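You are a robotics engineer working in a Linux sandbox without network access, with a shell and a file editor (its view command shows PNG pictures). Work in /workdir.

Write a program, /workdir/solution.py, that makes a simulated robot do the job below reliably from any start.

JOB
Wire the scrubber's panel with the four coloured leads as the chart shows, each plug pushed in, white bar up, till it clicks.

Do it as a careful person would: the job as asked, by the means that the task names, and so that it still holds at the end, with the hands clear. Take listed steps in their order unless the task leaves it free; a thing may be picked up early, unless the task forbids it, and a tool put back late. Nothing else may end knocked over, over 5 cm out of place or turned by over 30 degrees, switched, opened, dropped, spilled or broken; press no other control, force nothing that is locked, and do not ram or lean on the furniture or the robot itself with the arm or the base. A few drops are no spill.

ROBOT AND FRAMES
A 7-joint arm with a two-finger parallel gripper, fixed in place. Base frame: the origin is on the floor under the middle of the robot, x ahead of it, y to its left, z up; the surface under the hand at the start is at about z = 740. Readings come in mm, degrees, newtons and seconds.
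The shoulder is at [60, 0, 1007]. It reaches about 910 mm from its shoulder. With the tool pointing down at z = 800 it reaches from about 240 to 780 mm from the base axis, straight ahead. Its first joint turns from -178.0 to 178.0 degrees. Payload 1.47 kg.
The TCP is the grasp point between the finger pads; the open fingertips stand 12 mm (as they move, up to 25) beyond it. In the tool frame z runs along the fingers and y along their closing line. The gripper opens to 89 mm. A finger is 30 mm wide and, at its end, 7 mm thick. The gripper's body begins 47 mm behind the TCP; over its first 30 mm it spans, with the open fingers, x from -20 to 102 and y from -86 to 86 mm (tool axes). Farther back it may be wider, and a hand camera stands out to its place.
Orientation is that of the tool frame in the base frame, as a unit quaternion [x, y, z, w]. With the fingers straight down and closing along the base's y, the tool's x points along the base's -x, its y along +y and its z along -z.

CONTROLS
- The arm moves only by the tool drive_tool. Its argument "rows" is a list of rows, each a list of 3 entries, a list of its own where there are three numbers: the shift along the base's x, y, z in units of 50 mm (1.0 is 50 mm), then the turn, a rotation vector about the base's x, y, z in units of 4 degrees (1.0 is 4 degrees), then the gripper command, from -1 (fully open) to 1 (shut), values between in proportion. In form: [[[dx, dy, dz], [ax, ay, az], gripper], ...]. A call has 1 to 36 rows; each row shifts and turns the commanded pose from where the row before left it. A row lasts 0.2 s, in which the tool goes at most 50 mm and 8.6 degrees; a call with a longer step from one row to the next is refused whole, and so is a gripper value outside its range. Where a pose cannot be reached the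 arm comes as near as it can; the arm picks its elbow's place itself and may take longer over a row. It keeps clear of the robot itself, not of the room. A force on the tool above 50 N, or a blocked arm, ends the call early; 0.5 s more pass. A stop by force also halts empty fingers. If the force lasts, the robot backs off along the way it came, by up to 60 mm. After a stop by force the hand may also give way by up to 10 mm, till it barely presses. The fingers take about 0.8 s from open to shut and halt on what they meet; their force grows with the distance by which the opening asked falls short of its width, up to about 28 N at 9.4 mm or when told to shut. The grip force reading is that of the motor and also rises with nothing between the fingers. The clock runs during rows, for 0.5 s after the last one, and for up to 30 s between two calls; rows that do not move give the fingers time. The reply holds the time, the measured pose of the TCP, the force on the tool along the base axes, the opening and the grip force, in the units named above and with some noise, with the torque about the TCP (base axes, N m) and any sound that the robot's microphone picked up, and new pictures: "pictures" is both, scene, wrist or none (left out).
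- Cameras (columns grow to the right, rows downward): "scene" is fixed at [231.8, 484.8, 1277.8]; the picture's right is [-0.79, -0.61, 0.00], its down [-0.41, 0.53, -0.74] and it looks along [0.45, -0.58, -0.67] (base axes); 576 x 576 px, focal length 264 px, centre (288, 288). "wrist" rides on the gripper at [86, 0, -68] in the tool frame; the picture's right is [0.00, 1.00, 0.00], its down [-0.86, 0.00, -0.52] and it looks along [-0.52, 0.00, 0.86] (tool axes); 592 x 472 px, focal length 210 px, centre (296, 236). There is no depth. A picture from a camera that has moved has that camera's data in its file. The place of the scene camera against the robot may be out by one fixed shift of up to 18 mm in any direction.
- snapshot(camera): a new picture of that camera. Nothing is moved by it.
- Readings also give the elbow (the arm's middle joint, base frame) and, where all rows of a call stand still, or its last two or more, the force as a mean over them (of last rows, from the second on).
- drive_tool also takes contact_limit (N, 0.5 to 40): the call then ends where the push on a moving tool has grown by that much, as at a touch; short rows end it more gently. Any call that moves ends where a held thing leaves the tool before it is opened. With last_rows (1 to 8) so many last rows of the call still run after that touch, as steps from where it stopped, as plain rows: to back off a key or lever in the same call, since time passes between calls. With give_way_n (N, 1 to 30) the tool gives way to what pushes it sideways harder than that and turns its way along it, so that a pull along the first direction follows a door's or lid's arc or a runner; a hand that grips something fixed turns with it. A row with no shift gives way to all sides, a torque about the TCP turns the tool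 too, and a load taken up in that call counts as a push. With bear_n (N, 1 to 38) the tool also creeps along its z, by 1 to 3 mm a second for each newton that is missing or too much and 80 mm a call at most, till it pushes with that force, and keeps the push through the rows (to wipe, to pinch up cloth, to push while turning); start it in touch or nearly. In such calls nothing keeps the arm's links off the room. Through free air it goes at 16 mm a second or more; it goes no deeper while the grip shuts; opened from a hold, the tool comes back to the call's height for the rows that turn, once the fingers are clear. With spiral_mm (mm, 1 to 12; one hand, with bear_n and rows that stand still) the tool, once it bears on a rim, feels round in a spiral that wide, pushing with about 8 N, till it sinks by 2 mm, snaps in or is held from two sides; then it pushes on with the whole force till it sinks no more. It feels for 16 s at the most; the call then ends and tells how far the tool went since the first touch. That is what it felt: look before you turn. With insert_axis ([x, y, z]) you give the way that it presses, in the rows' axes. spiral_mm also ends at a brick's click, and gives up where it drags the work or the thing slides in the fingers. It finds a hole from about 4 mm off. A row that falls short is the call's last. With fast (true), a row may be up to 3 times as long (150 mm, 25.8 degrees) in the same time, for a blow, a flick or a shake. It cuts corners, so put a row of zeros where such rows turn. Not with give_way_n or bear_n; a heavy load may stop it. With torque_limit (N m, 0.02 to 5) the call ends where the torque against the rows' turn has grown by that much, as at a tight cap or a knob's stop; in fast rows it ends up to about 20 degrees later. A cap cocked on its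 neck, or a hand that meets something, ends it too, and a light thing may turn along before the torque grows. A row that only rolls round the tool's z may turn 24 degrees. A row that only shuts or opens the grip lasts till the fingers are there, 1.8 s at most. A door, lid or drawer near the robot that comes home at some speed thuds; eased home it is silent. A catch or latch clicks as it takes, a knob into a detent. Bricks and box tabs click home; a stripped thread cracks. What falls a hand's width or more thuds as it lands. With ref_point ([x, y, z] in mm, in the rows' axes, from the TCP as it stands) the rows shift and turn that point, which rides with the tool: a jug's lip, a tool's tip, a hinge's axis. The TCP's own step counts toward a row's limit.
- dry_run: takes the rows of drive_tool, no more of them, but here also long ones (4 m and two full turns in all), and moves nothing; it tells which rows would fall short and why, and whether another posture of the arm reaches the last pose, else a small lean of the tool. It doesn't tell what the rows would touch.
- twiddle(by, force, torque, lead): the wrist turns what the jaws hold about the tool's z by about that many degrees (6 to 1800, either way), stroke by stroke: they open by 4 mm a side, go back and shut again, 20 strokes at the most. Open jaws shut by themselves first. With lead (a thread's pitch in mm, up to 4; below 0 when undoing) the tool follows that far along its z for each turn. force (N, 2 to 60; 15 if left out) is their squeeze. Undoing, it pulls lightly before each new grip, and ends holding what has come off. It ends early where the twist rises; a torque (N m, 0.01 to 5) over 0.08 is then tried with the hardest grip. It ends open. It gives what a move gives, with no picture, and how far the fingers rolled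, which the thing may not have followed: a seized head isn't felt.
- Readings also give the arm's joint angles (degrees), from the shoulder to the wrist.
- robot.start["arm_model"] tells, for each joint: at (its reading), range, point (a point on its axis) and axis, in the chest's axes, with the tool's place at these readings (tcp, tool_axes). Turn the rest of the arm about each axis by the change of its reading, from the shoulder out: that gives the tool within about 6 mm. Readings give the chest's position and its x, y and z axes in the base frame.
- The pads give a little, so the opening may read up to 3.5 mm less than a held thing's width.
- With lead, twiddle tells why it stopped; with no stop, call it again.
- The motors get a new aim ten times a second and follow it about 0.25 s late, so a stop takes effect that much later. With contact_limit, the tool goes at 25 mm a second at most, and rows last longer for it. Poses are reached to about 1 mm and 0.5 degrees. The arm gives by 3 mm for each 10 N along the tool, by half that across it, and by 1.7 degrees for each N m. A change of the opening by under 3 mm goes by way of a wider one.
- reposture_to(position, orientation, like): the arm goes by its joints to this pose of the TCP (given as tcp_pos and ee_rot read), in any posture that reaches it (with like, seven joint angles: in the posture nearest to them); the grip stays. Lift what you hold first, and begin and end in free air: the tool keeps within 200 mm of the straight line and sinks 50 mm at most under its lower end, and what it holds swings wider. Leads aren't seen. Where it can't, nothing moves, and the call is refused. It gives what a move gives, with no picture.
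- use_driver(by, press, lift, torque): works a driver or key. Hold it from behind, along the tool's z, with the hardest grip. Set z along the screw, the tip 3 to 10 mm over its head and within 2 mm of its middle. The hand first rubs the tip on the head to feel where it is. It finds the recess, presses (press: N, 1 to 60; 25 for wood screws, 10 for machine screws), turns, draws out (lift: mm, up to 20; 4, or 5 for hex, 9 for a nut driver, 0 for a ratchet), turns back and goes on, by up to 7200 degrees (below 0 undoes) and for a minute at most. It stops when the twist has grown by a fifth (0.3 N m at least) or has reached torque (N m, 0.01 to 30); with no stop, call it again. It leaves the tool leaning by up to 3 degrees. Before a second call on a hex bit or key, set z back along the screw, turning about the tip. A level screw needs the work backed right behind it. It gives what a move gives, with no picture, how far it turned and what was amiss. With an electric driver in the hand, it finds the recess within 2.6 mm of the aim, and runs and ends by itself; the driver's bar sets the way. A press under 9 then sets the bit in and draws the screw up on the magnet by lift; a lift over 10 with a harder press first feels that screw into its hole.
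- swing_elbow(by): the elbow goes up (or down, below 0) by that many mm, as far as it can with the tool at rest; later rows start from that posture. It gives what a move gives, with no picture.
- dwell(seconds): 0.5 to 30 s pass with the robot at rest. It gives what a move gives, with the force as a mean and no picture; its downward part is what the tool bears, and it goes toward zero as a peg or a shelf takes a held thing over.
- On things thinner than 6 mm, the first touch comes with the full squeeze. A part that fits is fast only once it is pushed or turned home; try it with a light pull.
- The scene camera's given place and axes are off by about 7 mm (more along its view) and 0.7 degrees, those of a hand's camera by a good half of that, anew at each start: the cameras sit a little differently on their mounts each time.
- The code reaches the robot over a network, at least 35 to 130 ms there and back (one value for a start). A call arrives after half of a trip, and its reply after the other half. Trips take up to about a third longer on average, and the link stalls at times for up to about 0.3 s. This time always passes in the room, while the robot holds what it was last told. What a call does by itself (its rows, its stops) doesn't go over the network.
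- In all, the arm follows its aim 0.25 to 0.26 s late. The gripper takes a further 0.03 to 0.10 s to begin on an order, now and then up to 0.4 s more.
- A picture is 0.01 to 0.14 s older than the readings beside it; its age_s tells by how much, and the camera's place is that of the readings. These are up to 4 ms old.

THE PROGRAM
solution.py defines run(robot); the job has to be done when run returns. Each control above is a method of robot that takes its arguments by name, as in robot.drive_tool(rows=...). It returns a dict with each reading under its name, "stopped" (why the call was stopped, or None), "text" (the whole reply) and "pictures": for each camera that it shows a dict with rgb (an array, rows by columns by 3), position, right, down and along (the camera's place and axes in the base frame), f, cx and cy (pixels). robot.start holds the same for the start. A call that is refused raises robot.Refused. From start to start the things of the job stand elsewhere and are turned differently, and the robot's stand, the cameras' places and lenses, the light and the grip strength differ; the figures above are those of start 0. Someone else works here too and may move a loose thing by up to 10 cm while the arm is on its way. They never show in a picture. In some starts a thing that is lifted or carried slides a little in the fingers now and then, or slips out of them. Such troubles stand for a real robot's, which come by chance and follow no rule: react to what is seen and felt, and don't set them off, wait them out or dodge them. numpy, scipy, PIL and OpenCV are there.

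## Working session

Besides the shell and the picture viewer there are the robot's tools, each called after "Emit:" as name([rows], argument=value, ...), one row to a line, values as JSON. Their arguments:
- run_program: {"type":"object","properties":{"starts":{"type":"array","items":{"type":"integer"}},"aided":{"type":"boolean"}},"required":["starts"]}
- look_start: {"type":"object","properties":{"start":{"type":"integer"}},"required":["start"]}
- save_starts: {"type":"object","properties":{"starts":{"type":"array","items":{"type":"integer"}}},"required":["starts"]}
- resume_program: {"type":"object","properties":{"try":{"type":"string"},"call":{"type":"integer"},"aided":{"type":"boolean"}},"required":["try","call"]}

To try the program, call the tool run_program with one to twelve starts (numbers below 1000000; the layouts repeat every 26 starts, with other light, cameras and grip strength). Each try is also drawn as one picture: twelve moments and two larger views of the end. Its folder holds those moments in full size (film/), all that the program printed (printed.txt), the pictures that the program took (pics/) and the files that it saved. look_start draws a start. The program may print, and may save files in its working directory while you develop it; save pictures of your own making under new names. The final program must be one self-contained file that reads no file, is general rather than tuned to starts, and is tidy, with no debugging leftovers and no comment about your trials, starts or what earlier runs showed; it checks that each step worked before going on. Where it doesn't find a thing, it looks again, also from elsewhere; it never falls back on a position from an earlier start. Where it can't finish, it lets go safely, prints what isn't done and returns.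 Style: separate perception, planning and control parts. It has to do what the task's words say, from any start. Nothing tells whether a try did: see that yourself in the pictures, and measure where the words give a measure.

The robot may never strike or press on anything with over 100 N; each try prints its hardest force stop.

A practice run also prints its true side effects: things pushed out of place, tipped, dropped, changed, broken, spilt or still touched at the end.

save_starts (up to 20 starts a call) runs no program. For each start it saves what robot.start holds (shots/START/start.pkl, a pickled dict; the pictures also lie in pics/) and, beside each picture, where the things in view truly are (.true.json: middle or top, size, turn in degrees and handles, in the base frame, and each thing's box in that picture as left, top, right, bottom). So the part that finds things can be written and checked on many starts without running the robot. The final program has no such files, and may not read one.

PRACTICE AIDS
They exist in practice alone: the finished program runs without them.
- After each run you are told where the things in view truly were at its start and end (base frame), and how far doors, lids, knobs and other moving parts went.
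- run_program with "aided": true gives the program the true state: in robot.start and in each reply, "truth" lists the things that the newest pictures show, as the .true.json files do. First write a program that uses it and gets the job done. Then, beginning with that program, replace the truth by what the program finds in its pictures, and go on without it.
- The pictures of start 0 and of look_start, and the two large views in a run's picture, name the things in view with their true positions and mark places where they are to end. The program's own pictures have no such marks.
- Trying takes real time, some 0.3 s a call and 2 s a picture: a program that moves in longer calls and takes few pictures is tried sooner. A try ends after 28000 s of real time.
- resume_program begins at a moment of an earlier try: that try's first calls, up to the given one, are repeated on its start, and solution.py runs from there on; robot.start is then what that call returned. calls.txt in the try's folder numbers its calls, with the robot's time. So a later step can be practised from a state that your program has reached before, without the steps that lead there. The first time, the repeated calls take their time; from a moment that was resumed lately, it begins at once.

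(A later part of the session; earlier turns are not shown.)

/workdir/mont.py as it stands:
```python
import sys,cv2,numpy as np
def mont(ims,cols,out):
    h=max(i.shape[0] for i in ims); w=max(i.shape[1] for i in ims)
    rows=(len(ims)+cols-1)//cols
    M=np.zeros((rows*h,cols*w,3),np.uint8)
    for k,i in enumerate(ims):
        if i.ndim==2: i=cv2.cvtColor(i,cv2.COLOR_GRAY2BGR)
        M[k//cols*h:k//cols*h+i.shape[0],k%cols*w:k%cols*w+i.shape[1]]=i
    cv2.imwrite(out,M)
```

```bash
cd /workdir && cat src/e_control.py src/z_dev.py
```

```text
# ======================================================================================
# Control
# ======================================================================================

class Setback(Exception):
    """A step did not work out; the job goes on from a fresh look."""


class Arm:
    """Moves the hand between poses given in the panel's frame, and takes pictures."""

    def __init__(self, robot):
        self.robot, self.reply = robot, robot.start
        self.frame, self.mount = np.eye(4), np.eye(4)
        self.table_colour = None
        self.grip = -1.0
        self.snaps = self.pops = 0

    @property
    def hand(self):
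        tool = np.eye(4)
        tool[:3, :3] = Rotation.from_quat(self.reply["ee_rot"]).as_matrix()
        tool[:3, 3] = self.reply["tcp_pos"]
        return inverse(self.frame) @ tool @ TOOL_IN_HAND

    @property
    def gap(self):
        return self.reply["finger_gap"]

    @property
    def side(self):
        return 1 if self.reply["joint angles"][6] > 0 else -1

    @property
    def contorted(self):
        """Whether the first joint is near its stop or the wrist has flipped over."""
        joints = self.reply["joint angles"]
        return abs(joints[0]) > 125 or joints[5] < 0

    def _call(self, control, **arguments):
        try:
            return control(**arguments)
        except self.robot.Refused as refusal:
            raise Setback(f"a call was refused: {refusal}") from refusal

    def _act(self, control, **arguments):
        self.reply = self._call(control, **arguments)
        heard = str(self.reply.get("heard", ""))
        self.snaps += heard.count("snap")
        self.pops += heard.count("pop")
        log_reply(self.reply)

    def _rows(self, waypoints, stride, turn):
        rows, here = [], self.frame @ self.hand
        for waypoint in waypoints:
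            there = self.frame @ waypoint
            shift = there[:3, 3] - here[:3, 3]
            spin = Rotation.from_matrix(there[:3, :3] @ here[:3, :3].T).as_rotvec(degrees=True)
            count = int(np.ceil(max(np.linalg.norm(shift) / stride, np.linalg.norm(spin) / turn) - 1e-3))
            if count:
                rows += [[(shift / count / 50).tolist(), (spin / count / 4).tolist(), self.grip]] * count
                here = there
        return rows

    def _still(self, count):
        return [[[0, 0, 0], [0, 0, 0], self.grip]] * count

    def _drive(self, rows, **options):
        """Runs rows; returns whether they ran to their end."""
        for first in range(0, len(rows), 36):
            self._act(self.robot.drive_tool, rows=rows[first:first + 36], **options)
            if self.reply["stopped"]:
                return False
        return True

    def can_follow(self, *waypoints):
        rows = self._rows(waypoints, 4000, 60) + self._still(1)
        return "short" not in self._call(self.robot.dry_run, rows=rows)["text"]

    def move(self, *waypoints, stride=36.0, **guard):
        """Goes along a way on which nothing should resist."""
        if not self._drive(self._rows(waypoints, stride, 7.0) + self._still(1), **guard):
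            raise Setback(f"the arm was stopped: {self.reply['stopped']}")
        if distance(self.hand, waypoints[-1]) > 12:
            raise Setback("the arm fell short")

    def settle(self, target, tolerance, tries=4):
        """Goes to a pose nearby and takes out what is left of the error."""
        for _ in range(tries):
            error = inverse(target) @ self.hand
            turn = np.degrees(Rotation.from_matrix(error[:3, :3]).magnitude())
            if np.abs(error[:3, 3]).max() < tolerance and turn < 1.5 * tolerance:
                return
            self.move(target, stride=6.0)

    def feel(self, *waypoints, force, stride):
        """Goes slowly along a way until something resists with this force."""
        self._drive(self._rows(waypoints, stride, 2.0) + self._still(1), contact_limit=force)

    def search_and_push(self, force):
        """Feels for an opening with what is held, and pushes it in along the panel's x."""
        self._drive(self._still(4), bear_n=force, spiral_mm=5, insert_axis=self.frame[:3, 0].tolist())

    def open(self, gap, wait=True):
        self.grip = float(np.clip(1 - 2 * gap / FULL_GAP, -1, 1))
        if wait:
            self._drive(self._still(2))

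    def wind_wrist(self, side, bearing):
        """Goes to the plain posture at this bearing (base frame), high up, with the wrist on this side."""
        place = pose([SHOULDER[0], 0, TABLE_Z + 260], bearing) @ pose([460, 0, 0])
        self._drive(self._rows([inverse(self.frame) @ place @ pose(yaw=35 * self.side)], 36.0, 7.0))
        tool = place @ pose(yaw=35 * side) @ TOOL_IN_HAND
        self._act(self.robot.reposture_to, position=tool[:3, 3].tolist(),
                  orientation=Rotation.from_matrix(tool[:3, :3]).as_quat().tolist(),
                  like=[bearing, 10, 0, 103, 0, 67, 145 * side])

    def view_of(self, picture):
        view = View(picture, self.gap)
        view.camera = inverse(self.frame) @ view.reported @ self.mount
        if self.table_colour is not None:
            view.sort_colours(self.table_colour)
        return view

    def look(self):
        self._drive(self._still(1), pictures="wrist")
        log_view(self)
        return self.view_of(self.reply["pictures"]["wrist"])


class Job:
    """Finds the panel, reads the chart, and then looks, plans and acts until all plugs are in."""

    MOST_STEPS = 60
    LIGHT = 4.0         # N: a touch
    GUARD = 7.0         # N: less than it takes to pull a plug out
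    PUSH = 20.0         # N: enough to push a plug home
    # The least and the most that the shut fingers' opening may read, for each kind of step.
    GAPS = {"insert": (20, 22.8), "lay": (15, 28), "drag": (0.5, 32), "haul": (0.5, 12)}

    def __init__(self, robot):
        self.robot, self.arm = robot, Arm(robot)
        self.wiring = None
        self.views = []
        self.table = Table({}, [], {})
        self.home = set()       # the sockets whose plugs clicked, or were felt to be home
        self.tried = []

    @property
    def reach(self):
        return Reach(self.arm.frame, self.arm.side)

    @property
    def planner(self):
        return Planner(self.reach, self.table, self.wiring, self.tried)

    def travel(self, hand, side, *onward):
        """Goes over the panel's height to a pose from which the arm can go on to the others."""
        arm = self.arm

        def route():
            return [self.reach.overhead(arm.hand, arm.side), self.reach.overhead(hand, side), hand]

        if side != arm.side or arm.contorted or not arm.can_follow(*route(), *onward):
            log("   wind wrist", side, "was", arm.side, joints(arm))
            arm.move(route()[0])
            arm.wind_wrist(side, self.reach.bearing(hand[:3, 3]) + heading(arm.frame))
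            if not arm.can_follow(*route(), *onward):
                raise Setback("out of reach")
        arm.move(*route())

    # ---- Looking ----

    def look_from(self, viewpoints):
        """Pictures from those of the camera's places (x, y, z, yaw, pitch) that the arm gets to."""
        views = []
        self.arm.open(FULL_GAP, wait=False)
        for *camera, yaw, pitch in viewpoints:
            hand = self.reach.viewpoint(np.array(camera, float), yaw, pitch)
            try:
                if hand is not None:
                    self.travel(hand, self.arm.side)
                    views.append(self.arm.look())
            except Setback as setback:
                print("No picture from there:", setback)
        return views

    def find_panel(self):
        """Seeks the panel from where the hand is and, failing that, from all around."""
        arm = self.arm
        first = arm.look()
        arm.wind_wrist(arm.side, 0)
        if self.measure_panel(first):
            return
        for bearing in (0, 40, -40, 80, -80):
            arm.wind_wrist(arm.side, bearing)
            arm.move(inverse(arm.frame) @ pose([SHOULDER[0], 0, TABLE_Z + 320], bearing) @ pose([380, 0, 0], 0, 12))
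            if self.measure_panel(arm.look()):
                return
        raise Setback("the panel was not found")

    def measure_panel(self, view):
        """If the view shows the panel, looks at it closely and takes it for the frame of all poses."""
        arm, side = self.arm, self.arm.side
        rough, score = search_panel(view)
        log("panel rough", rough[:3, 3], heading(rough), score)
        if score < 0.35:
            return False
        arm.frame = rough
        views = self.look_from([(-190, 0, 250, 0, 12)])
        rough, score = search_panel(views[0]) if views else (rough, 0)
        log("panel rough", rough[:3, 3], heading(rough), score)
        if score < 0.45:
            return False
        arm.frame = rough
        views += self.look_from([(-130, 150 * side, 215, -10 * side, 0), (-170, -170 * side, 210, 45 * side, 10),
                                 (-200, 0, 170, 10 * side, 35)])
        fit = calibrate(views, rough)
        log_fit(fit)
        if fit.agreement < 0.7 or len(views) < 3:
            return False
        arm.frame, arm.mount = fit.panel, fit.mount
        for view in views:
            view.camera = fit.camera(view)
        arm.table_colour = table_colour(views)
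        return True

    def find_wiring(self):
        for viewpoint in ((-70, 0, 320, 0, 42), (-130, 80, 300, 0, 48), (-130, -80, 300, 0, 48),
                          (-40, 0, 300, 0, 55), (-100, 0, 360, 0, 35)):
            for view in self.look_from([viewpoint]):
                self.wiring = read_chart(view)
                log("wiring", self.wiring)
            if self.wiring:
                return
        raise Setback("the chart could not be read")

    def survey(self, effort):
        """Looks along the panel where work is left; with more effort, more widely and from elsewhere."""
        places = [plug.place for plug in self.table.loose]
        ys = [y for _, y, _ in places] + [y for socket, y in enumerate(SOCKET_Y) if socket not in self.table.seated]
        if effort or not self.views:
            ys = [-340 - 50 * min(effort, 3), 340 + 50 * min(effort, 3)]
        low, high = (min(ys) - 40, max(ys) + 40) if ys and not self.arm.pops else (min(ys + [-290]), max(ys + [290]))
        count = max(3, int(np.ceil((high - low) / 170)) + 1)
        ys = (low + high) / 2 + np.linspace(-0.5, 0.5, count) * max(high - low, 220)
        if abs(self.arm.hand[1, 3] - ys[0]) > abs(self.arm.hand[1, 3] - ys[-1]):
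            ys = ys[::-1]
        xs, z = ((-220, -120), 240) if effort < 2 else (((-90, -180), 200), ((-200, -300), 260))[effort % 2]
        viewpoints = []
        for index, y in enumerate(ys):
            nearest = min((place[0] for place in places if abs(place[1] - y) < 200), default=0)
            x = xs[(index + effort) % 2]
            viewpoints.append((min(x, nearest + 10 - 0.7 * (max(xs) - x)), y, z, 0, 0))
        if self.arm.pops:
            self.home, self.arm.pops = set(), 0
        views = self.look_from(viewpoints)
        if len(views) < 2:
            raise Setback("the table could not be looked over")
        self.views = views
        seated = {socket: plug for socket, plug in {**self.table.seated, **find_seated(views, self.wiring)}.items() if plug}
        loose = []
        for colour in COLOURS:
            count = sum(wanted == colour and socket not in seated for socket, wanted in enumerate(self.wiring))
            loose += find_plugs(views, colour, count, seated, self.table.loose) if count else []
        self.table = Table(map_leads(views), loose, seated)
        self.home &= {socket for socket in seated if not self.stands_out(socket)}
        log_table(self)

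    def stands_out(self, socket):
        """Whether this plug is seen to be short of home; once all are in, by even a little more than the rest."""
        depths = {socket: plug.place[0] + PLUG_FRONT for socket, plug in self.table.seated.items()}
        if len(depths) == len(SOCKET_Y) and self.planner.presses(socket) < 2:
            return depths[socket] < max(-4, np.median(list(depths.values())) - 0.9)
        return depths[socket] < -4

    # ---- Handling ----

    def aim(self, step):
        """Takes a close look at the plug; returns the step's grasp, set right by what that shows."""
        grasp, old = step.grasp, step.grasp.plug
        others = [plug.pose for plug in self.table.loose if plug is not old and plug.colour == old.colour]
        patch = Patch(self.arm.look().without(bulk_of(others)), old.colour, old.place)
        alone, cost = refine_plug([patch], old.pose, [15, 15, 0, 0, 0, 30])
        match = 1 - cost / patch.blank_cost()
        log("   close", describe(Plug(old.colour, alone, match)))
        least, farthest = (0.2, 9) if step.kind == "drag" else (0.45, 5)
        if match < least or distance(alone, old.pose) > farthest:
            raise Setback("the plug is no longer where it was")
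        new = fit_plug([patch] + patches_of(self.views, old.colour, old.place, others=others)[:2], old.colour, alone).pose
        change = pose(new[:3, 3] * [1, 1, 0], heading(new)) @ inverse(pose(old.place * [1, 1, 0], heading(old.pose)))
        return replace(grasp, plug=replace(old, pose=change @ old.pose), hand=change @ grasp.hand)

    def come_down(self, step):
        """Brings the open fingers down to the step's grasp; returns that, set right by sight."""
        arm, grasp = self.arm, step.grasp
        arm.open(grasp.gap, wait=False)
        rise = [0, 0, 43 if grasp.hand[2, 3] < 50 else 20]
        self.travel(shifted(backed_off(grasp.hand), rise), step.side, grasp.hand, *step.path, *step.further)
        if grasp.part != "cable" and step.kind != "press":
            grasp = self.aim(step)
        arm.settle(shifted(backed_off(grasp.hand), rise), 1.0, tries=2)
        arm.feel(backed_off(grasp.hand), grasp.hand, force=self.GUARD, stride=5)
        log("   down", (arm.hand[:3, 3] - grasp.hand[:3, 3]).round(1))
        if distance(arm.hand, grasp.hand) > 5:
            raise Setback("something is under the fingers")
        if not arm.reply["stopped"]:
            arm.settle(grasp.hand, 1.2, tries=1)
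        return grasp

    def take_hold(self, step):
        """Comes down on the step's grasp and shuts the fingers; returns the grasp as it came out."""
        arm, grasp = self.arm, self.come_down(step)
        if not arm.can_follow(*step.path, *step.further):
            raise Setback("the arm could not go on from the grasp")
        arm.open(0)
        grasp = replace(grasp, hand=arm.hand)
        log("   gap", arm.gap, arm.reply["grip_force"], "held", grasp.held[:3, 3].round(1), joints(arm))
        thinnest, thickest = self.GAPS[step.kind]
        if not thinnest <= arm.gap <= thickest:
            raise Setback(f"the fingers did not close squarely on the plug's {grasp.part} alone")
        return grasp

    def carry(self, grasp, path):
        """Follows a path with what is held. If a cable snags, takes the plug back."""
        arm = self.arm
        try:
            arm.move(*path, stride=20, contact_limit=self.GUARD)
        except Setback:
            if arm.gap > 1:
                far = np.linalg.norm((arm.hand - grasp.hand)[:2, 3]) > 30 and (arm.hand - grasp.hand)[2, 3] > 15
                back = grasp.carrying(arm.hand @ grasp.held, grasp.hand @ grasp.held)[1:-1] if far else []
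                arm.move(*back, shifted(grasp.hand, [0, 0, 6]), stride=20, contact_limit=1.3 * self.GUARD)
                arm.feel(shifted(grasp.hand, [0, 0, 1.5]), force=self.LIGHT, stride=5)
            raise

    def set_down(self, grasp, path):
        self.carry(grasp, path[:-1])
        self.arm.feel(path[-1], force=self.LIGHT, stride=5)

    def push_home(self, held, socket):
        """Pushes a plug whose nose touches its socket; returns whether it clicked.

        One that jams askew on its way in is turned about its nose onto the socket's axis and pushed again.
        """
        arm, snaps = self.arm, self.arm.snaps
        for _ in range(2):
            arm.search_and_push(self.PUSH)
            plug = arm.hand @ held
            x, y, z = (socket_pose(socket) - plug)[:3, 3]
            log("   pushed", -np.array([x, y, z]).round(1), "snap", arm.snaps - snaps, joints(arm))
            if arm.snaps > snaps or x > 8.5:
                break
            nose = pose(plug[:3, 3] + [PLUG_TIP, y, z])
            yaw, pitch = np.clip(np.degrees(np.arctan2([-y, -z], PLUG_TIP)) + [0, NOSE_UP / 2], -12, 12)
            arm.feel(nose @ pose(yaw=yaw, pitch=pitch) @ inverse(nose) @ arm.hand, force=self.GUARD, stride=0.8)
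            log("   squared", ((arm.hand @ held)[:3, 3] - socket_pose(socket)[:3, 3]).round(1), round(yaw), round(pitch))
        return arm.snaps > snaps

    def push_in(self, grasp, socket):
        """Lines the plug up with its socket by sight and pushes it in till it clicks, in a few tries."""
        arm, held = self.arm, grasp.held
        around = Surroundings(self.table, grasp.plug)
        for _ in range(3):
            held = measure_held(arm.look(), grasp.plug.colour, arm.hand, held)
            if held is None:
                raise Setback("the plug is no longer in the fingers")
            entered = shifted(socket_pose(socket), [-4, 0, 0]) @ inverse(held)
            if around.collides(entered, 22.0) or self.reach.slack(entered, arm.side) < -3:
                raise Setback("the plug has slid too far in the fingers")
            start = shifted(before_socket(socket), [4, 0, 0]) @ inverse(held)
            arm.settle(start, 0.8, tries=2)
            log("   at", ((arm.hand @ held)[:3, 3] - socket_pose(socket)[:3, 3]).round(1), "held", held[:3, 3].round(1))
            arm.feel(shifted(arm.hand, [23, 0, 0]), force=self.LIGHT, stride=1.5)
            touched = (arm.hand @ held)[0, 3]
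            log("   touched", ((arm.hand @ held)[:3, 3] - socket_pose(socket)[:3, 3]).round(1))
            if self.push_home(held, socket):
                return
            arm.move(shifted(arm.hand, [start[0, 3] - 4 - arm.hand[0, 3], 0, 0]), stride=5)
            held = held_by_touch(held, entered, -PLUG_TIP - touched)
        raise Setback("the plug would not go in")

    def insert(self, step):
        """Carries a plug to its socket and pushes it in; if that fails, lays it down near by."""
        arm, grasp = self.arm, self.take_hold(step)
        self.carry(grasp, grasp.carrying(grasp.hand @ grasp.held, before_socket(step.socket)))
        try:
            self.push_in(grasp, step.socket)
        except Setback:
            if arm.gap > 10:
                self.set_down(grasp, self.planner.putting_down(replace(grasp, plug=step.grasp.plug), arm.hand @ grasp.held))
                self.note_moved(step.grasp.plug, arm.hand @ grasp.held)
            raise
        self.table.loose.remove(step.grasp.plug)
        self.note_home(step)

    def rearrange(self, step):
        grasp = self.take_hold(step)
        self.set_down(grasp, step.path)
        self.note_moved(step.grasp.plug, self.arm.hand @ grasp.held)

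    def note_home(self, step):
        self.table.seated[step.socket] = replace(step.grasp.plug, pose=socket_pose(step.socket))
        self.home.add(step.socket)

    def note_moved(self, plug, place):
        self.table.loose = [replace(plug, pose=place) if other is plug else other for other in self.table.loose]

    def press(self, step):
        """Pushes a plug that is in its socket with the fingertips, and feels whether it is home."""
        arm = self.arm
        self.come_down(step)
        arm.feel(shifted(step.path[-1], [7, 0, 0]), force=0.8 * self.PUSH, stride=0.8)
        short = (step.path[-1] - arm.hand)[0, 3]
        log("   pressed short by %.1f" % short, joints(arm))
        arm.move(shifted(arm.hand, [-4, 0, 0]), stride=4)
        if abs(short) > 3.5:
            raise Setback("the plug is not home")
        self.note_home(step)

    def let_go(self):
        """Opens the fingers a little and takes the hand up."""
        arm = self.arm
        if arm.grip > 0.99:
            arm.open(arm.gap + 9)
        clear = shifted(arm.hand, 22 * arm.hand[:3, 2] - [2, 0, 0])
        arm.move(clear, shifted(clear, [-8, 0, max(0, SAFE_Z - 50 - clear[2, 3])]), stride=20)

    def attempt(self, step):
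        """Does a step and leaves the hand empty and up, whatever happens."""
        log_step(step, self.arm)
        self.tried.append(step)
        try:
            {"insert": self.insert, "press": self.press}.get(step.kind, self.rearrange)(step)
            if step.kind == "insert":
                self.tried.pop()
        except Setback as setback:
            print(f"Setback with a {step.grasp.plug.colour} plug: {setback}")
        finally:
            self.let_go()

    def work(self, effort):
        """Does what the last look calls for; returns whether there was anything to be done.

        Plugs that stick in their sockets but may have come loose are pressed home first.
        """
        missing = len(SOCKET_Y) - len(self.table.seated) - len(self.table.loose)
        doubtful = sorted(set(self.table.seated) - self.home, reverse=bool(self.arm.hand[1, 3] < 0))
        steps = [step for step in map(self.planner.pressing, doubtful) if step]
        if not steps and (effort or not missing):
            steps = [step for step in [self.planner.next_step()] if step]
        for step in steps:
            self.attempt(step)
        return bool(steps)

    def wire(self):
        effort = 0
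        for _ in range(self.MOST_STEPS):
            try:
                self.survey(effort)
                if len(self.home) == len(SOCKET_Y):
                    return
                lost = len(self.table.seated) + len(self.table.loose) < len(SOCKET_Y)
                effort = int(lost) if self.work(effort) else effort + 1
            except Setback as setback:
                print("Setback:", setback)
                effort += 1
            if effort > 5:
                return

    def run(self):
        try:
            self.find_panel()
            self.find_wiring()
            self.wire()
        except Setback as setback:
            print("Cannot go on:", setback)
        for socket, name in enumerate(SOCKET_NAMES):
            if socket not in self.table.seated:
                print(f"Not done: there is no plug in socket {name}.")
            elif socket not in self.home:
                print(f"Not done: the plug in socket {name} may not be home.")
        if len(self.home) == len(SOCKET_Y):
            print("All eight plugs are home.")


def run(robot):
    Job(robot).run()


# DEV
import pickle as _pickle
_views = []


_print = print


def _file(*items):
    with open("log.txt", "a") as f:
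        _print(*items, file=f)


def print(*items):
    _file(*items)
    _print(*items)


def describe(plug):
    return "%s %s yaw %.1f pitch %.1f roll %.1f match %.2f" % (
        plug.colour, plug.place.round(1), heading(plug.pose), plug.pitch, plug.roll, plug.match)


def log(*items):
    _file(*items)


_n = [0]


def log_reply(reply):
    if reply.get("heard") or reply["stopped"]:
        _file("      t", reply["time_s"], "LIMIT" if "out of reach" in reply["text"] else "", "heard", reply.get("heard"), "stop", str(reply["stopped"])[:90], reply["contact_force"])


def log_view(arm):
    _views.append((arm.reply["pictures"]["wrist"]["position"], arm.gap, arm.reply["time_s"]))


def log_fit(fit):
    _file("panel", fit.panel[:3, 3].round(2), round(heading(fit.panel), 2), "mount", fit.mount[:3, 3].round(2),
          Rotation.from_matrix(fit.mount[:3, :3]).as_rotvec(degrees=True).round(2), "agreement", round(fit.agreement, 2))


_surveys = []


def log_table(job):
    n = len(_views)
    _file("SURVEY", len(_surveys), "views", n - len(job.views), "to", n - 1, "t", job.arm.reply["time_s"], "seated", sorted(job.table.seated), "home", sorted(job.home))
    for plug in job.table.loose:
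        _file("   plug", describe(plug))
    _surveys.append(dict(first=n - len(job.views), last=n - 1, side=job.arm.side, failures=[(f.kind, f.grasp.part, f.grasp.plug.pose.copy(), f.grasp.hand.copy()) for f in job.tried],
                         loose=[(p.colour, p.pose.copy(), p.match) for p in job.table.loose],
                         seated={s: (p.colour, p.pose.copy(), p.match) for s, p in job.table.seated.items()}))
    _pickle.dump(dict(views=_views, surveys=_surveys, frame=job.arm.frame, mount=job.arm.mount, tc=job.arm.table_colour, wiring=job.wiring), open("dev.pkl", "wb"))


def log_step(step, arm):
    g = step.grasp
    _file("STEP", step.kind, g.plug.colour, g.part, "->", step.socket, "side", step.side, "gap", g.gap, "cost %.1f/%.1f" % (g.cost, step.cost),
          "hand", g.hand[:3, 3].round(), Rotation.from_matrix(g.hand[:3, :3]).as_euler("ZYX", degrees=True).round(),
          "to", step.path and step.path[-1][:3, 3].round(), "t", arm.reply["time_s"])


def joints(arm):
    return np.round(arm.reply["joint angles"]).astype(int).tolist()
```

```bash
cd /workdir && grep -n -B6 -A8 "refused" runs/026_start59/log.txt | cut -c1-260; echo ------; grep -n -B5 -A3 "under the fingers" runs/026_start44/log.txt | cut -c1-220; cat rs.sh
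```

```text
55-   at [-17.3   0.3  -1.4] held [  5.3  -0.6 -18.4]
56-      t 179.1  heard None stop stopped in row 8: the force on the tool changed by as much as was asked; the commanded pos [0.8, -0.1, 1.9]
57-   touched [-9.5  0.1 -0.7]
58-      t 184.1  heard snap stop stopped in row 4: it sank and bears again, or is held from two sides; the commanded pose i [0.9, -0.5, 0.5]
59-   pushed [-0.7  0.1  0.7] snap 1 [19, 38, 4, 91, -3, 51, 159]
60-   wind wrist 1 was 1 [138, 13, -88, 125, 16, 56, 176]
61:No picture from there: a call was refused: it found no way there; nothing moved
62-      socket 0 [-0.7 -0.1 -0. ] 0.4 match 0.9 2
63-      socket 5 [-0.8 -0.3  0.3] -0.7 match 0.93 2
64-SURVEY 2 views 22 to 26 t 206.7 seated [0, 5] home [0, 5]
65-   plug red [-42.   83.7   7.9] yaw -29.0 pitch 0.0 roll 0.0 match 0.90
66-   plug yellow [ -49.7 -212.8    8.3] yaw -12.5 pitch 0.0 roll 0.0 match 0.84
67-   plug yellow [ -73.4 -314.     8.1] yaw -12.6 pitch 0.0 roll 0.0 match 0.83
68-   plug green [ -51.3 -123.1    8.2] yaw 16.2 pitch 0.0 roll 0.0 match 0.77
69-   plug blue [-85.3 327.8   8.3] yaw 28.3 pitch 0.0 roll 0.0 match 0.90
--
73-      option yellow 6 regret 23.8 cover 0.0 burden 0.0 0.0
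74-      option green 7 regret 7.4 cover 0.0 burden 0.0 0.8
75-      option blue 1 regret 29.3 cover 0.0 burden 0.0 1.2
76-      option blue 4 regret 0.0 cover 0.0 burden 0.0 1.3
77-STEP insert blue body -> 4 side 1 gap 36.0 cost 1.3/1.3 hand [-44. 232.  28.] [28. -8.  0.] to [-43. -25.  59.] t 206.7
78-   wind wrist 1 was 1 [162, 18, -102, 114, 18, 71, 130]
79:Setback with a blue plug: a call was refused: it found no way there; nothing moved
80-   wind wrist 1 was 1 [154, 19, -110, 113, 18, 74, 130]
81-      socket 0 [-0.7 -0.1 -0.1] 0.3 match 0.89 2
82-      socket 5 [-0.3 -0.2 -0.4] 1.3 match 0.93 1
83-SURVEY 3 views 27 to 32 t 248.6 seated [0, 5] home [0, 5]
84-   plug red [-41.9  83.8   7.9] yaw -28.8 pitch 0.0 roll 0.0 match 0.86
85-   plug yellow [ -73.6 -313.3    8.7] yaw -12.5 pitch 0.0 roll 0.0 match 0.83
86-   plug yellow [ -49.8 -212.6    8.1] yaw -12.6 pitch 0.0 roll 0.0 match 0.83
87-   plug green [ -51.3 -122.9    7.8] yaw 16.1 pitch 0.0 roll 0.0 match 0.81
------
142-      option green 7 regret 0.0 cover 0.0 burden 0.0 1.0
143-STEP insert green body -> 7 side 1 gap 31.0 cost 1.0/1.0 hand [ -93. -169.   26.] [-15.   0.   0.] to [ -39. -290.   57.] t 385.9
144-   close green [ -87.7 -169.8    8.1] yaw -14.5 pitch 0.0 roll 0.0 match 0.88
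145-      t 398.4  heard None stop stopped in row 15: the force on the tool changed by as much as was asked; the commanded po [-0.1, 0.8, 0.8]
146-   down [ 2.1 -1.7  6.5]
147:Setback with a green plug: something is under the fingers
148-      socket 0 [-0.8  0.2 -0.4] 1.1 match 0.93 1
149-      socket 1 [-1.1  0.  -1.5] 4.6 match 0.91 1
150-      socket 3 [-1.8  0.2 -0.3] 1.6 match 0.91 2
--
159-      option green 7 regret 0.0 cover 0.0 burden 0.0 7.1
160-STEP insert yellow body -> 2 side 1 gap 31.0 cost 1.7/3.7 hand [ -94. -208.   26.] [-25.   0.   0.] to [-39.  75.  57.] t 412.4
161-   close yellow [ -89.8 -210.1    8.3] yaw -24.9 pitch 0.0 roll 0.0 match 0.84
162-      t 425.8  heard None stop stopped in row 15: the force on the tool changed by as much as was asked; the commanded po [-1.2, 0.7, 2.0]
163-   down [-1.9 -0.4  6.6]
164:Setback with a yellow plug: something is under the fingers
165-      socket 0 [-0.5  0.4 -0.4] 1.1 match 0.94 1
166-      socket 1 [-1.   0.1 -1.3] 4.3 match 0.92 1
167-      socket 3 [-1.4  0.2 -0.5] 1.8 match 0.91 2
--
176-      option green 7 regret 0.0 cover 0.0 burden 0.0 7.6
177-STEP insert yellow body -> 2 side 1 gap 31.0 cost 1.8/7.5 hand [ -98. -207.   28.] [-25.  -8.  -0.] to [-43.  75.  59.] t 439.8
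178-   close yellow [ -89.7 -210.     8.5] yaw -24.9 pitch 0.0 roll 0.0 match 0.82
179-      t 454.3  heard None stop stopped in row 15: the force on the tool changed by as much as was asked; the commanded po [-0.4, 0.5, 0.1]
180-   down [-0.1 -2.9  4.8]
181:Setback with a yellow plug: something is under the fingers
182-      socket 0 [-0.6  0.3 -0.3] 0.9 match 0.94 1
183-      socket 1 [-1.2  0.1 -1.2] 3.9 match 0.92 1
184-      socket 3 [-1.4  0.2 -0.4] 1.5 match 0.92 2
# rs.sh NNN : summary of a batch
cd /workdir; for d in runs/$1_start*; do f=$d/log.txt; [ -f $f ] || f=$d/printed.txt; echo "== $d  steps $(grep -c ^STEP $f) t $(tail -1 $d/calls.txt | cut -d' ' -f2) winds $(grep -c 'wind wrist' $f)"; grep -E "^(Setb|No pic|Cannot|Not done|Traceback|STEP (lay|drag|roll|press))|heard pop|LIMIT|pulled" $f | cut -c1-${2:-130}; done
```

```bash
cd /workdir && sed -n 128,215p runs/026_start44/log.txt | cut -c1-200; cat vs.py
```

```text
      t 365.2  heard None stop stopped in row 8: the force on the tool changed by as much as was asked; the commanded pos [0.0, -0.6, -0.3]
   touched [-7.4  0.2 -0.4]
      t 370.3  heard snap stop stopped in row 4: it sank and bears again, or is held from two sides; the commanded pose i [0.1, 0.2, -1.5]
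   pushed [-0.6 -0.1  0.3] snap 1 [78, 52, -71, 115, 59, 60, 158]
      socket 1 [-1.6  0.2 -1.2] 3.9 match 0.91 2
      socket 3 [-1.4  0.1 -0.7] 2.0 match 0.92 1
      socket 4 [-0.8  0.  -0.6] 1.8 match 0.92 1
      socket 5 [-1.3 -0.3 -0.3] 1.0 match 0.93 1
SURVEY 5 views 45 to 48 t 385.9 seated [0, 1, 3, 4, 5] home [0, 1, 3, 4, 5]
   plug yellow [-133.9 -304.6    8.2] yaw -24.7 pitch 0.0 roll 0.0 match 0.83
   plug yellow [ -89.5 -210.5    8.2] yaw -24.7 pitch 0.0 roll 0.0 match 0.82
   plug green [ -87.5 -170.     8.1] yaw -14.5 pitch 0.0 roll 0.0 match 0.87
      option yellow 2 regret 2.0 cover 0.0 burden 0.0 1.0
      option yellow 6 regret 26.8 cover 0.0 burden 0.0 0.0
      option green 7 regret 0.0 cover 0.0 burden 0.0 1.0
STEP insert green body -> 7 side 1 gap 31.0 cost 1.0/1.0 hand [ -93. -169.   26.] [-15.   0.   0.] to [ -39. -290.   57.] t 385.9
   close green [ -87.7 -169.8    8.1] yaw -14.5 pitch 0.0 roll 0.0 match 0.88
      t 398.4  heard None stop stopped in row 15: the force on the tool changed by as much as was asked; the commanded po [-0.1, 0.8, 0.8]
   down [ 2.1 -1.7  6.5]
Setback with a green plug: something is under the fingers
      socket 0 [-0.8  0.2 -0.4] 1.1 match 0.93 1
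      socket 1 [-1.1  0.  -1.5] 4.6 match 0.91 1
      socket 3 [-1.8  0.2 -0.3] 1.6 match 0.91 2
      socket 4 [-1.3  0.1  0.4] -0.4 match 0.91 2
      socket 5 [-1.1  0.  -0.1] 0.2 match 0.93 2
SURVEY 6 views 50 to 53 t 412.4 seated [0, 1, 3, 4, 5] home [0, 1, 3, 4, 5]
   plug yellow [-133.8 -304.5    8.6] yaw -24.9 pitch 0.0 roll 0.0 match 0.84
   plug yellow [ -89.5 -210.5    8.3] yaw -25.0 pitch 0.0 roll 0.0 match 0.83
   plug green [ -87.5 -170.     8.1] yaw -14.5 pitch 0.0 roll 0.0 match 0.88
      option yellow 2 regret 2.0 cover 0.0 burden 0.0 1.7
      option yellow 6 regret 26.7 cover 0.0 burden 0.0 0.0
      option green 7 regret 0.0 cover 0.0 burden 0.0 7.1
STEP insert yellow body -> 2 side 1 gap 31.0 cost 1.7/3.7 hand [ -94. -208.   26.] [-25.   0.   0.] to [-39.  75.  57.] t 412.4
   close yellow [ -89.8 -210.1    8.3] yaw -24.9 pitch 0.0 roll 0.0 match 0.84
      t 425.8  heard None stop stopped in row 15: the force on the tool changed by as much as was asked; the commanded po [-1.2, 0.7, 2.0]
   down [-1.9 -0.4  6.6]
Setback with a yellow plug: something is under the fingers
      socket 0 [-0.5  0.4 -0.4] 1.1 match 0.94 1
      socket 1 [-1.   0.1 -1.3] 4.3 match 0.92 1
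      socket 3 [-1.4  0.2 -0.5] 1.8 match 0.91 2
      socket 4 [-1.5  0.2  0.4] -0.4 match 0.92 2
      socket 5 [-1.6  0.   0. ] 0.1 match 0.93 2
SURVEY 7 views 55 to 58 t 439.8 seated [0, 1, 3, 4, 5] home [0, 1, 3, 4, 5]
   plug yellow [-133.9 -304.2    8.6] yaw -24.9 pitch 0.0 roll 0.0 match 0.84
   plug yellow [ -89.6 -210.3    8.5] yaw -25.0 pitch 0.0 roll 0.0 match 0.83
   plug green [ -86.8 -171.4    8.3] yaw -15.6 pitch 0.0 roll 0.0 match 0.87
      option yellow 2 regret 1.7 cover 0.0 burden 0.0 5.8
      option yellow 6 regret 27.0 cover 0.0 burden 0.0 0.0
      option green 7 regret 0.0 cover 0.0 burden 0.0 7.6
STEP insert yellow body -> 2 side 1 gap 31.0 cost 1.8/7.5 hand [ -98. -207.   28.] [-25.  -8.  -0.] to [-43.  75.  59.] t 439.8
   close yellow [ -89.7 -210.     8.5] yaw -24.9 pitch 0.0 roll 0.0 match 0.82
      t 454.3  heard None stop stopped in row 15: the force on the tool changed by as much as was asked; the commanded po [-0.4, 0.5, 0.1]
   down [-0.1 -2.9  4.8]
Setback with a yellow plug: something is under the fingers
      socket 0 [-0.6  0.3 -0.3] 0.9 match 0.94 1
      socket 1 [-1.2  0.1 -1.2] 3.9 match 0.92 1
      socket 3 [-1.4  0.2 -0.4] 1.5 match 0.92 2
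      socket 4 [-1.5  0.2  0.4] -0.4 match 0.92 2
      socket 5 [-1.2 -0.1  0.1] -0.1 match 0.93 2
SURVEY 8 views 60 to 63 t 467.9 seated [0, 1, 3, 4, 5] home [0, 1, 3, 4, 5]
   plug yellow [-133.6 -304.4    8.7] yaw -24.8 pitch 0.0 roll 0.0 match 0.84
   plug yellow [ -89.4 -210.5    8.6] yaw -25.0 pitch 0.0 roll 0.0 match 0.83
   plug green [ -85.9 -172.4    8.3] yaw -16.2 pitch 0.0 roll 0.0 match 0.89
      option yellow 2 regret 1.6 cover 0.0 burden 0.0 11.4
      option yellow 6 regret 27.3 cover 0.0 burden 0.0 0.0
      option green 7 regret 0.0 cover 0.0 burden 0.0 8.9
STEP insert green body -> 7 side 1 gap 31.0 cost 4.9/8.9 hand [ -94. -170.   28.] [-16.  -8.   0.] to [ -43. -290.   59.] t 467.9
   close green [ -86.3 -172.     8.3] yaw -16.2 pitch 0.0 roll 0.0 match 0.86
      t 483.9  heard None stop stopped in row 14: the force on the tool changed by as much as was asked; the commanded po [0.3, 1.2, 0.3]
   down [-0.1  0.2  4.1]
   gap 22.0 27.9 held [  5.4   0.  -25.4] [14, 40, -54, 119, 56, 41, 120]
   in hand: off [0.3 0.6 0.6] pitch 1.3
   at [-17.2  -0.8  -0.9] held [  5.8   0.6 -25. ]
      t 501.5  heard None stop stopped in row 7: the force on the tool changed by as much as was asked; the commanded pos [-0.1, 0.3, 0.4]
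   touched [-10.2  -0.1  -0.6]
      t 510.3  heard snap stop stopped in row 4: it sank and bears again, or is held from two sides; the commanded pose i [0.0, 0.0, 0.0]
   pushed [-1.7  0.6  1.4] snap 1 [-13, 55, -46, 78, 48, 62, 114]
      socket 0 [-0.8  0.3 -0.4] 1.2 match 0.93 1
      socket 1 [-1.6 -0.  -1.3] 4.3 match 0.91 1
      socket 3 [-1.8  0.2 -0.3] 1.4 match 0.91 2
      socket 4 [-1.4  0.1  0.4] -0.5 match 0.92 2
      socket 5 [-1.4 -0.1 -0.1] 0.3 match 0.93 2
      socket 7 [-2.   0.3  0.9] -2.2 match 0.91 2
SURVEY 9 views 66 to 69 t 525.0 seated [0, 1, 3, 4, 5, 7] home [0, 1, 3, 4, 5, 7]
   plug yellow [ -89.3 -210.2    8.4] yaw -24.9 pitch 0.0 roll 0.0 match 0.86
   plug yellow [-133.7 -304.4    8.6] yaw -24.7 pitch 0.0 roll 0.0 match 0.82
      option yellow 2 regret 0.0 cover 0.0 burden 0.0 9.5
      option yellow 6 regret 22.3 cover 0.0 burden 0.0 0.0
import sys,cv2,glob
from mont import mont
# vs.py run cols [crop] view-indexes
run=sys.argv[1]; cols=int(sys.argv[2]); ids=sys.argv[3:]; crop=ids[0]=='c'; ids=ids[crop:]
L=sorted(glob.glob(f'runs/{run}/pics/*_wrist.png'),key=lambda p:int(p.split('/')[-1].split('_')[0]))[1:]
ims=[]
for i in ids:
    im=cv2.imread(L[int(i)])[::-1,::-1].copy()
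    if crop: im=cv2.resize(im[110:260,211:381],None,fx=3,fy=3,interpolation=cv2.INTER_CUBIC)
    cv2.putText(im,i+' '+L[int(i)].split('/')[-1][:3],(5,20),0,0.7,(0,255,255),2); ims.append(im)
mont(ims,cols,'v/a.png')
```

```bash
cd /workdir && sed -n 40,62p runs/026_start59/log.txt | cut -c1-200; grep -n -i "repost" runs/026_start59/calls.txt | cut -c1-300
```

```text
   plug blue [-85.2 328.    8.1] yaw 28.4 pitch 0.0 roll 0.0 match 0.87
   plug blue [-36.3 236.1   8.6] yaw 28.4 pitch 0.0 roll 0.0 match 0.87
      option red 3 regret 3.9 cover 0.0 burden 0.0 0.0
      option yellow 2 regret 12.8 cover 0.0 burden 0.0 0.5
      option yellow 6 regret 23.9 cover 0.0 burden 0.0 7.4
      option green 5 regret 0.0 cover 0.0 burden 0.0 0.5
      option green 7 regret 7.6 cover 0.0 burden 0.0 1.3
      option blue 1 regret 29.3 cover 0.0 burden 0.0 0.0
      option blue 4 regret 9.1 cover 0.0 burden 0.0 0.8
STEP insert green body -> 5 side 1 gap 36.0 cost 0.0/0.5 hand [-69. -19.  26.] [8. 0. 0.] to [-39. -75.  57.] t 134.9
   wind wrist 1 was -1 [-27, 60, 52, 53, -50, 54, -167]
   close green [-63.3 -18.4   8.5] yaw 7.6 pitch 0.0 roll 0.0 match 0.91
   down [-0.7 -0.7 -1.3]
   gap 22.2 27.5 held [  5.1   0.  -18.7] [20, 30, 6, 111, -5, 38, 157]
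   in hand: off [ 2.9 -0.5 -2. ] pitch -0.5
   at [-17.3   0.3  -1.4] held [  5.3  -0.6 -18.4]
      t 179.1  heard None stop stopped in row 8: the force on the tool changed by as much as was asked; the commanded pos [0.8, -0.1, 1.9]
   touched [-9.5  0.1 -0.7]
      t 184.1  heard snap stop stopped in row 4: it sank and bears again, or is held from two sides; the commanded pose i [0.9, -0.5, 0.5]
   pushed [-0.7  0.1  0.7] snap 1 [19, 38, 4, 91, -3, 51, 159]
   wind wrist 1 was 1 [138, 13, -88, 125, 16, 56, 176]
No picture from there: a call was refused: it found no way there; nothing moved
      socket 0 [-0.7 -0.1 -0. ] 0.4 match 0.9 2
3:3 4.9 s reposture_to
9:9 19.7 s reposture_to
74:74 156.1 s reposture_to
112:112 228.6 s reposture_to
133:133 267.6 s reposture_to
152:152 313.9 s reposture_to
187:187 389.0 s reposture_to
235:235 462.9 s reposture_to
266:266 526.2 s reposture_to
290:290 587.1 s reposture_to
299:299 604.3 s reposture_to
320:320 642.6 s reposture_to
346:346 682.4 s reposture_to
391:391 752.3 s reposture_to
```

```bash
cd /workdir && python vs.py 026_start44 2 47 49 54 64
```

```text
(no output)
```

View /workdir/v/a.png

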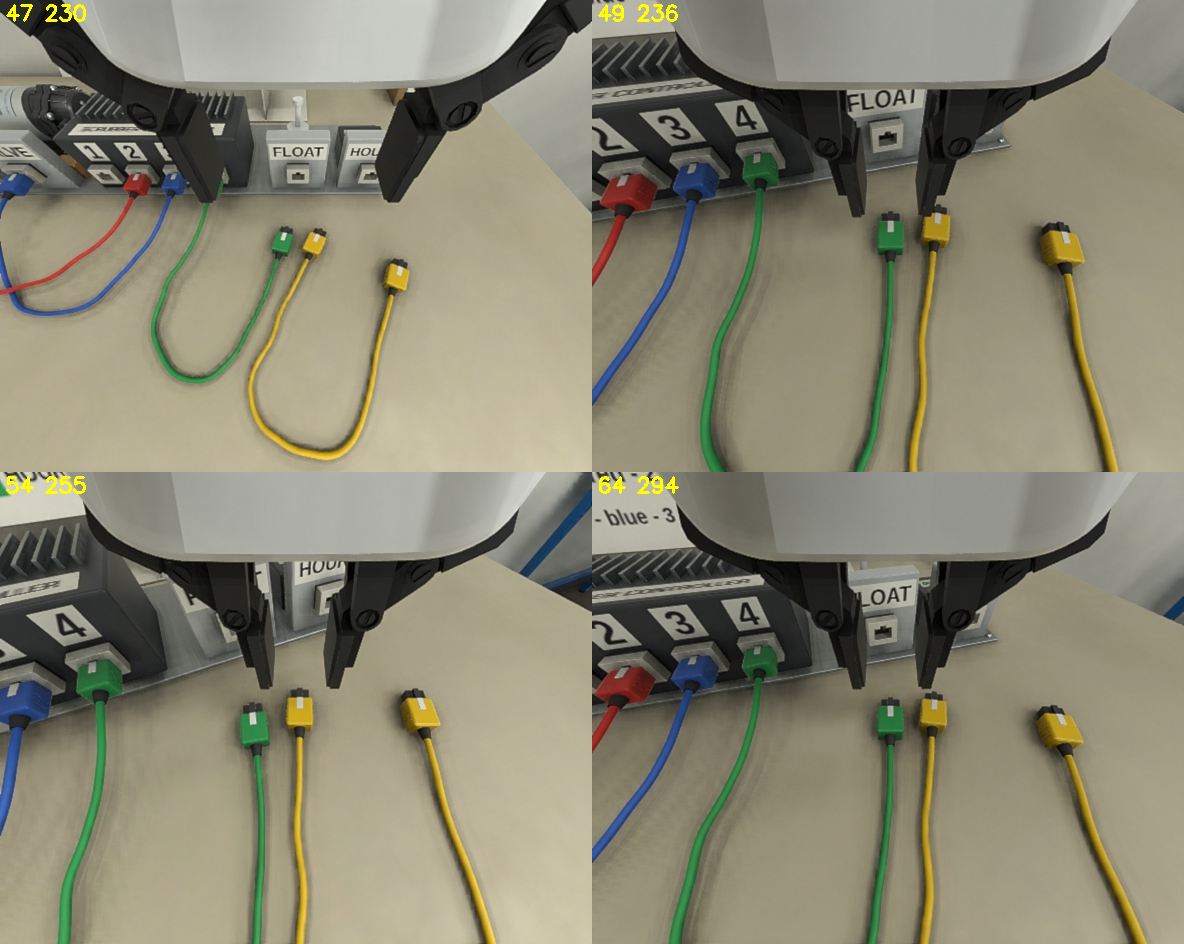

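```bash
cd /workdir && grep -E "^panel|down \[|^STEP" runs/026_start44/log.txt | cut -c1-170; echo; for d in runs/02[056]_start*; do echo $d $(grep -E "^panel \[" $d/log.txt | tail -1 | cut -c1-60) $(grep -c "under the fingers" $d/log.txt) $(grep "down \[" $d/log.txt | sed 's/.*\[//; s/\]//' | awk '{if ($3>2.5) n++; s+=$3} END {print "n>2.5:", n+0, "of", NR}'); done
```

```text
panel rough [ 564.4 -154.5  740. ] -0.036466788240258945 0.5355423435490986
panel rough [ 570.1 -152.8  740. ] -0.016834759869876374 0.7710682677457261
panel [ 574.41 -149.33  739.78] 0.08 mount [ 1.17  2.67 -6.42] [-0.18  0.26  0.11] agreement 0.97
STEP insert green body -> 5 side 1 gap 36.0 cost 0.0/0.0 hand [-117.  -15.   26.] [-7.  0.  0.] to [-39. -75.  57.] t 62.3
   down [ 0.7  0.3 -1.5]
STEP insert red body -> 3 side 1 gap 36.0 cost 0.0/0.0 hand [-84.  31.  26.] [9. 0. 0.] to [-39.  25.  57.] t 138.7
   down [-1.7  1.4 -1.2]
STEP insert blue body -> 4 side 1 gap 36.0 cost 0.0/0.0 hand [-62. 247.  26.] [-6.  0.  0.] to [-39. -25.  57.] t 203.1
   down [-1.2  1.3 -0.3]
STEP insert blue body -> 1 side 1 gap 36.0 cost 0.0/0.0 hand [-88. 224.  26.] [53.  0.  0.] to [-39. 190.  57.] t 275.2
   down [-1.4 -0.4  1.8]
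STEP insert red body -> 0 side 1 gap 31.0 cost 1.0/1.0 hand [-97. 133.  26.] [17.  0.  0.] to [-39. 290.  57.] t 330.1
   down [-0.3  1.4  0. ]
STEP insert green body -> 7 side 1 gap 31.0 cost 1.0/1.0 hand [ -93. -169.   26.] [-15.   0.   0.] to [ -39. -290.   57.] t 385.9
   down [ 2.1 -1.7  6.5]
STEP insert yellow body -> 2 side 1 gap 31.0 cost 1.7/3.7 hand [ -94. -208.   26.] [-25.   0.   0.] to [-39.  75.  57.] t 412.4
   down [-1.9 -0.4  6.6]
STEP insert yellow body -> 2 side 1 gap 31.0 cost 1.8/7.5 hand [ -98. -207.   28.] [-25.  -8.  -0.] to [-43.  75.  59.] t 439.8
   down [-0.1 -2.9  4.8]
STEP insert green body -> 7 side 1 gap 31.0 cost 4.9/8.9 hand [ -94. -170.   28.] [-16.  -8.   0.] to [ -43. -290.   59.] t 467.9
   down [-0.1  0.2  4.1]
STEP insert yellow body -> 2 side 1 gap 36.0 cost 1.5/9.5 hand [ -98. -206.   26.] [-25.   0.   0.] to [-44.  75.  57.] t 525.0
   down [-0.  -1.5  0. ]
STEP insert yellow body -> 6 side 1 gap 31.0 cost 3.8/5.8 hand [ -74. -183.   27.] [-40.   0.   0.] to [ -39. -190.   57.] t 582.1
   down [-1.3 -0.5 -0.5]
STEP press green boot -> 7 side 1 gap 13.0 cost 0.4/0.4 hand [ -52. -290.   65.] [ 0. -4.  0.] to [ -43. -290.   65.] t 628.4
   down [ 0.6 -1.6 -0.3]
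STEP press red boot -> 3 side 1 gap 13.0 cost 0.4/0.4 hand [-52.  25.  65.] [ 0. -4.  0.] to [-43.  25.  65.] t 663.7
   down [-1.4  1.6 -0.6]
STEP press green boot -> 7 side 1 gap 13.0 cost 1.0/5.0 hand [ -54. -290.   66.] [  0. -10.   0.] to [ -45. -290.   66.] t 682.7
   down [ 1.9 -1.2 -1.6]

runs/020_start27 panel [ 575.75 -200.74 739.96] -0.08 mount [3.01 1.61 5.86] 0 n>2.5: 0 of 10
runs/020_start28 panel [512.93 440.48 739.76] 45.1 mount [ 1.21 -2.77 4.78] 0 n>2.5: 0 of 15
runs/020_start30 panel [618.05 264.04 740.17] 45.06 mount [-4.68 -1.38 2.44] 0 n>2.5: 0 of 12
runs/020_start37 panel [ 575.56 -101.18 739.78] -0.03 mount [-2.23 0.69 -9. 0 n>2.5: 0 of 11
runs/020_start38 panel [583.19 369.8 739.92] 45.02 mount [-2.45 -1.6 3.4 ] 0 n>2.5: 0 of 10
runs/020_start39 panel [513.82 370.41 739.03] 44.93 mount [ 1.02 -2.51 -8.37] 0 n>2.5: 0 of 11
runs/020_start47 panel [618.26 263.65 739.68] 44.98 mount [ 0.25 3.09 -5.88] 0 n>2.5: 0 of 10
runs/020_start48 panel [478.14 405.77 739.76] 45.03 mount [-2.45 -3.85 8.28] 0 n>2.5: 0 of 12
runs/020_start50 panel [ 574.09 -148.48 739.97] -0.02 mount [ 1.59 0.14 -0. 0 n>2.5: 0 of 14
runs/020_start51 panel [547.42 405.2 739.04] 45.08 mount [ 2.3 -3.23 -4.72] 0 n>2.5: 0 of 10
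runs/020_start55 panel [583.32 370.49 740.53] 44.98 mount [-0.34 0.35 0.01] 0 n>2.5: 0 of 9
runs/020_start66 panel [ 575.73 -201.14 739.88] 0.03 mount [ 1.62 7.56 -0.5 0 n>2.5: 0 of 15
runs/025_start53 panel [ 573.3 -199.73 739.84] 0.02 mount [-2.59 -2.34 3.1 0 n>2.5: 0 of 10
runs/025_start54 panel [513.5 440.88 739.27] 44.99 mount [-1.79 1.81 6.75] 0 n>2.5: 0 of 13
runs/025_start56 panel [619.24 266.12 739.99] 45.06 mount [ 1.79 -4.78 2.7 ] 0 n>2.5: 0 of 14
runs/025_start63 panel [576.92 -99.85 739.88] -0.05 mount [-0.3 -0.13 -1.14] 0 n>2.5: 0 of 20
runs/025_start64 panel [583.07 372.06 740.21] 45.04 mount [ 0.55 -0.23 14.27] 0 n>2.5: 0 of 11
runs/025_start65 panel [512.63 369.58 739.96] 44.97 mount [-1.38 2.76 -0.64] 0 n>2.5: 1 of 12
runs/025_start73 panel [618.99 266.11 739.82] 44.94 mount [ 1.44 -2.68 -2.98] 0 n>2.5: 0 of 10
runs/025_start74 panel [476.77 407.11 739.1 ] 45.05 mount [-0.72 -1.5 6.73] 0 n>2.5: 0 of 9
runs/025_start76 panel [ 575.09 -149.26 739.99] -0.01 mount [-2.61 -2.6 -2. 0 n>2.5: 1 of 10
runs/025_start77 panel [547.36 406.92 739.99] 44.98 mount [ 0.49 0.28 -9.01] 0 n>2.5: 0 of 12
runs/025_start81 panel [582.25 372.97 739.72] 44.94 mount [-1.56 2.41 -1.52] 0 n>2.5: 0 of 8
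runs/025_start92 panel [ 573.64 -199.52 739.3 ] -0.03 mount [-4.36 0.45 0. 0 n>2.5: 0 of 17
runs/026_start26 panel [575.77 -49.09 740.42] 0.05 mount [-0.33 -1.48 -2.77] 0 n>2.5: 0 of 13
runs/026_start31 panel [583.65 371.07 739.56] 44.98 mount [0.73 0.07 2.59] [ 0 n>2.5: 0 of 19
runs/026_start32 panel [619.78 335.45 740.28] 44.97 mount [ 0.51 -0.58 0.81] 1 n>2.5: 2 of 15
runs/026_start34 panel [547.93 406.56 740.13] 45.18 mount [-5.32 0.62 2.54] 0 n>2.5: 1 of 15
runs/026_start35 panel [512.81 372.23 740.13] 45.0 mount [-4.78 -1.36 -2.76] 0 n>2.5: 0 of 10
runs/026_start36 panel [548.41 335.12 739.42] 44.93 mount [-1.01 -2.91 -6.28] 0 n>2.5: 0 of 14
runs/026_start41 panel [548.77 407.67 739.86] 44.95 mount [ 0.65 -2.87 -1.92] 0 n>2.5: 0 of 17
runs/026_start42 panel [513.48 371.82 739.93] 44.97 mount [-3.05 2.93 -4.44] 0 n>2.5: 0 of 10
runs/026_start43 panel [546.73 335.98 739.79] 45.05 mount [-2.12 -0.49 2.45] 0 n>2.5: 0 of 9
runs/026_start44 panel [ 574.41 -149.33 739.78] 0.08 mount [ 1.17 2.67 -6.4 3 n>2.5: 4 of 14
runs/026_start45 panel [583.17 372.43 740.4 ] 45.02 mount [-2.09 1.95 4.19] 0 n>2.5: 0 of 19
runs/026_start59 panel [582.89 298.92 740.39] 45.0 mount [-3.66 -1. 7.03] 0 n>2.5: 0 of 13
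```

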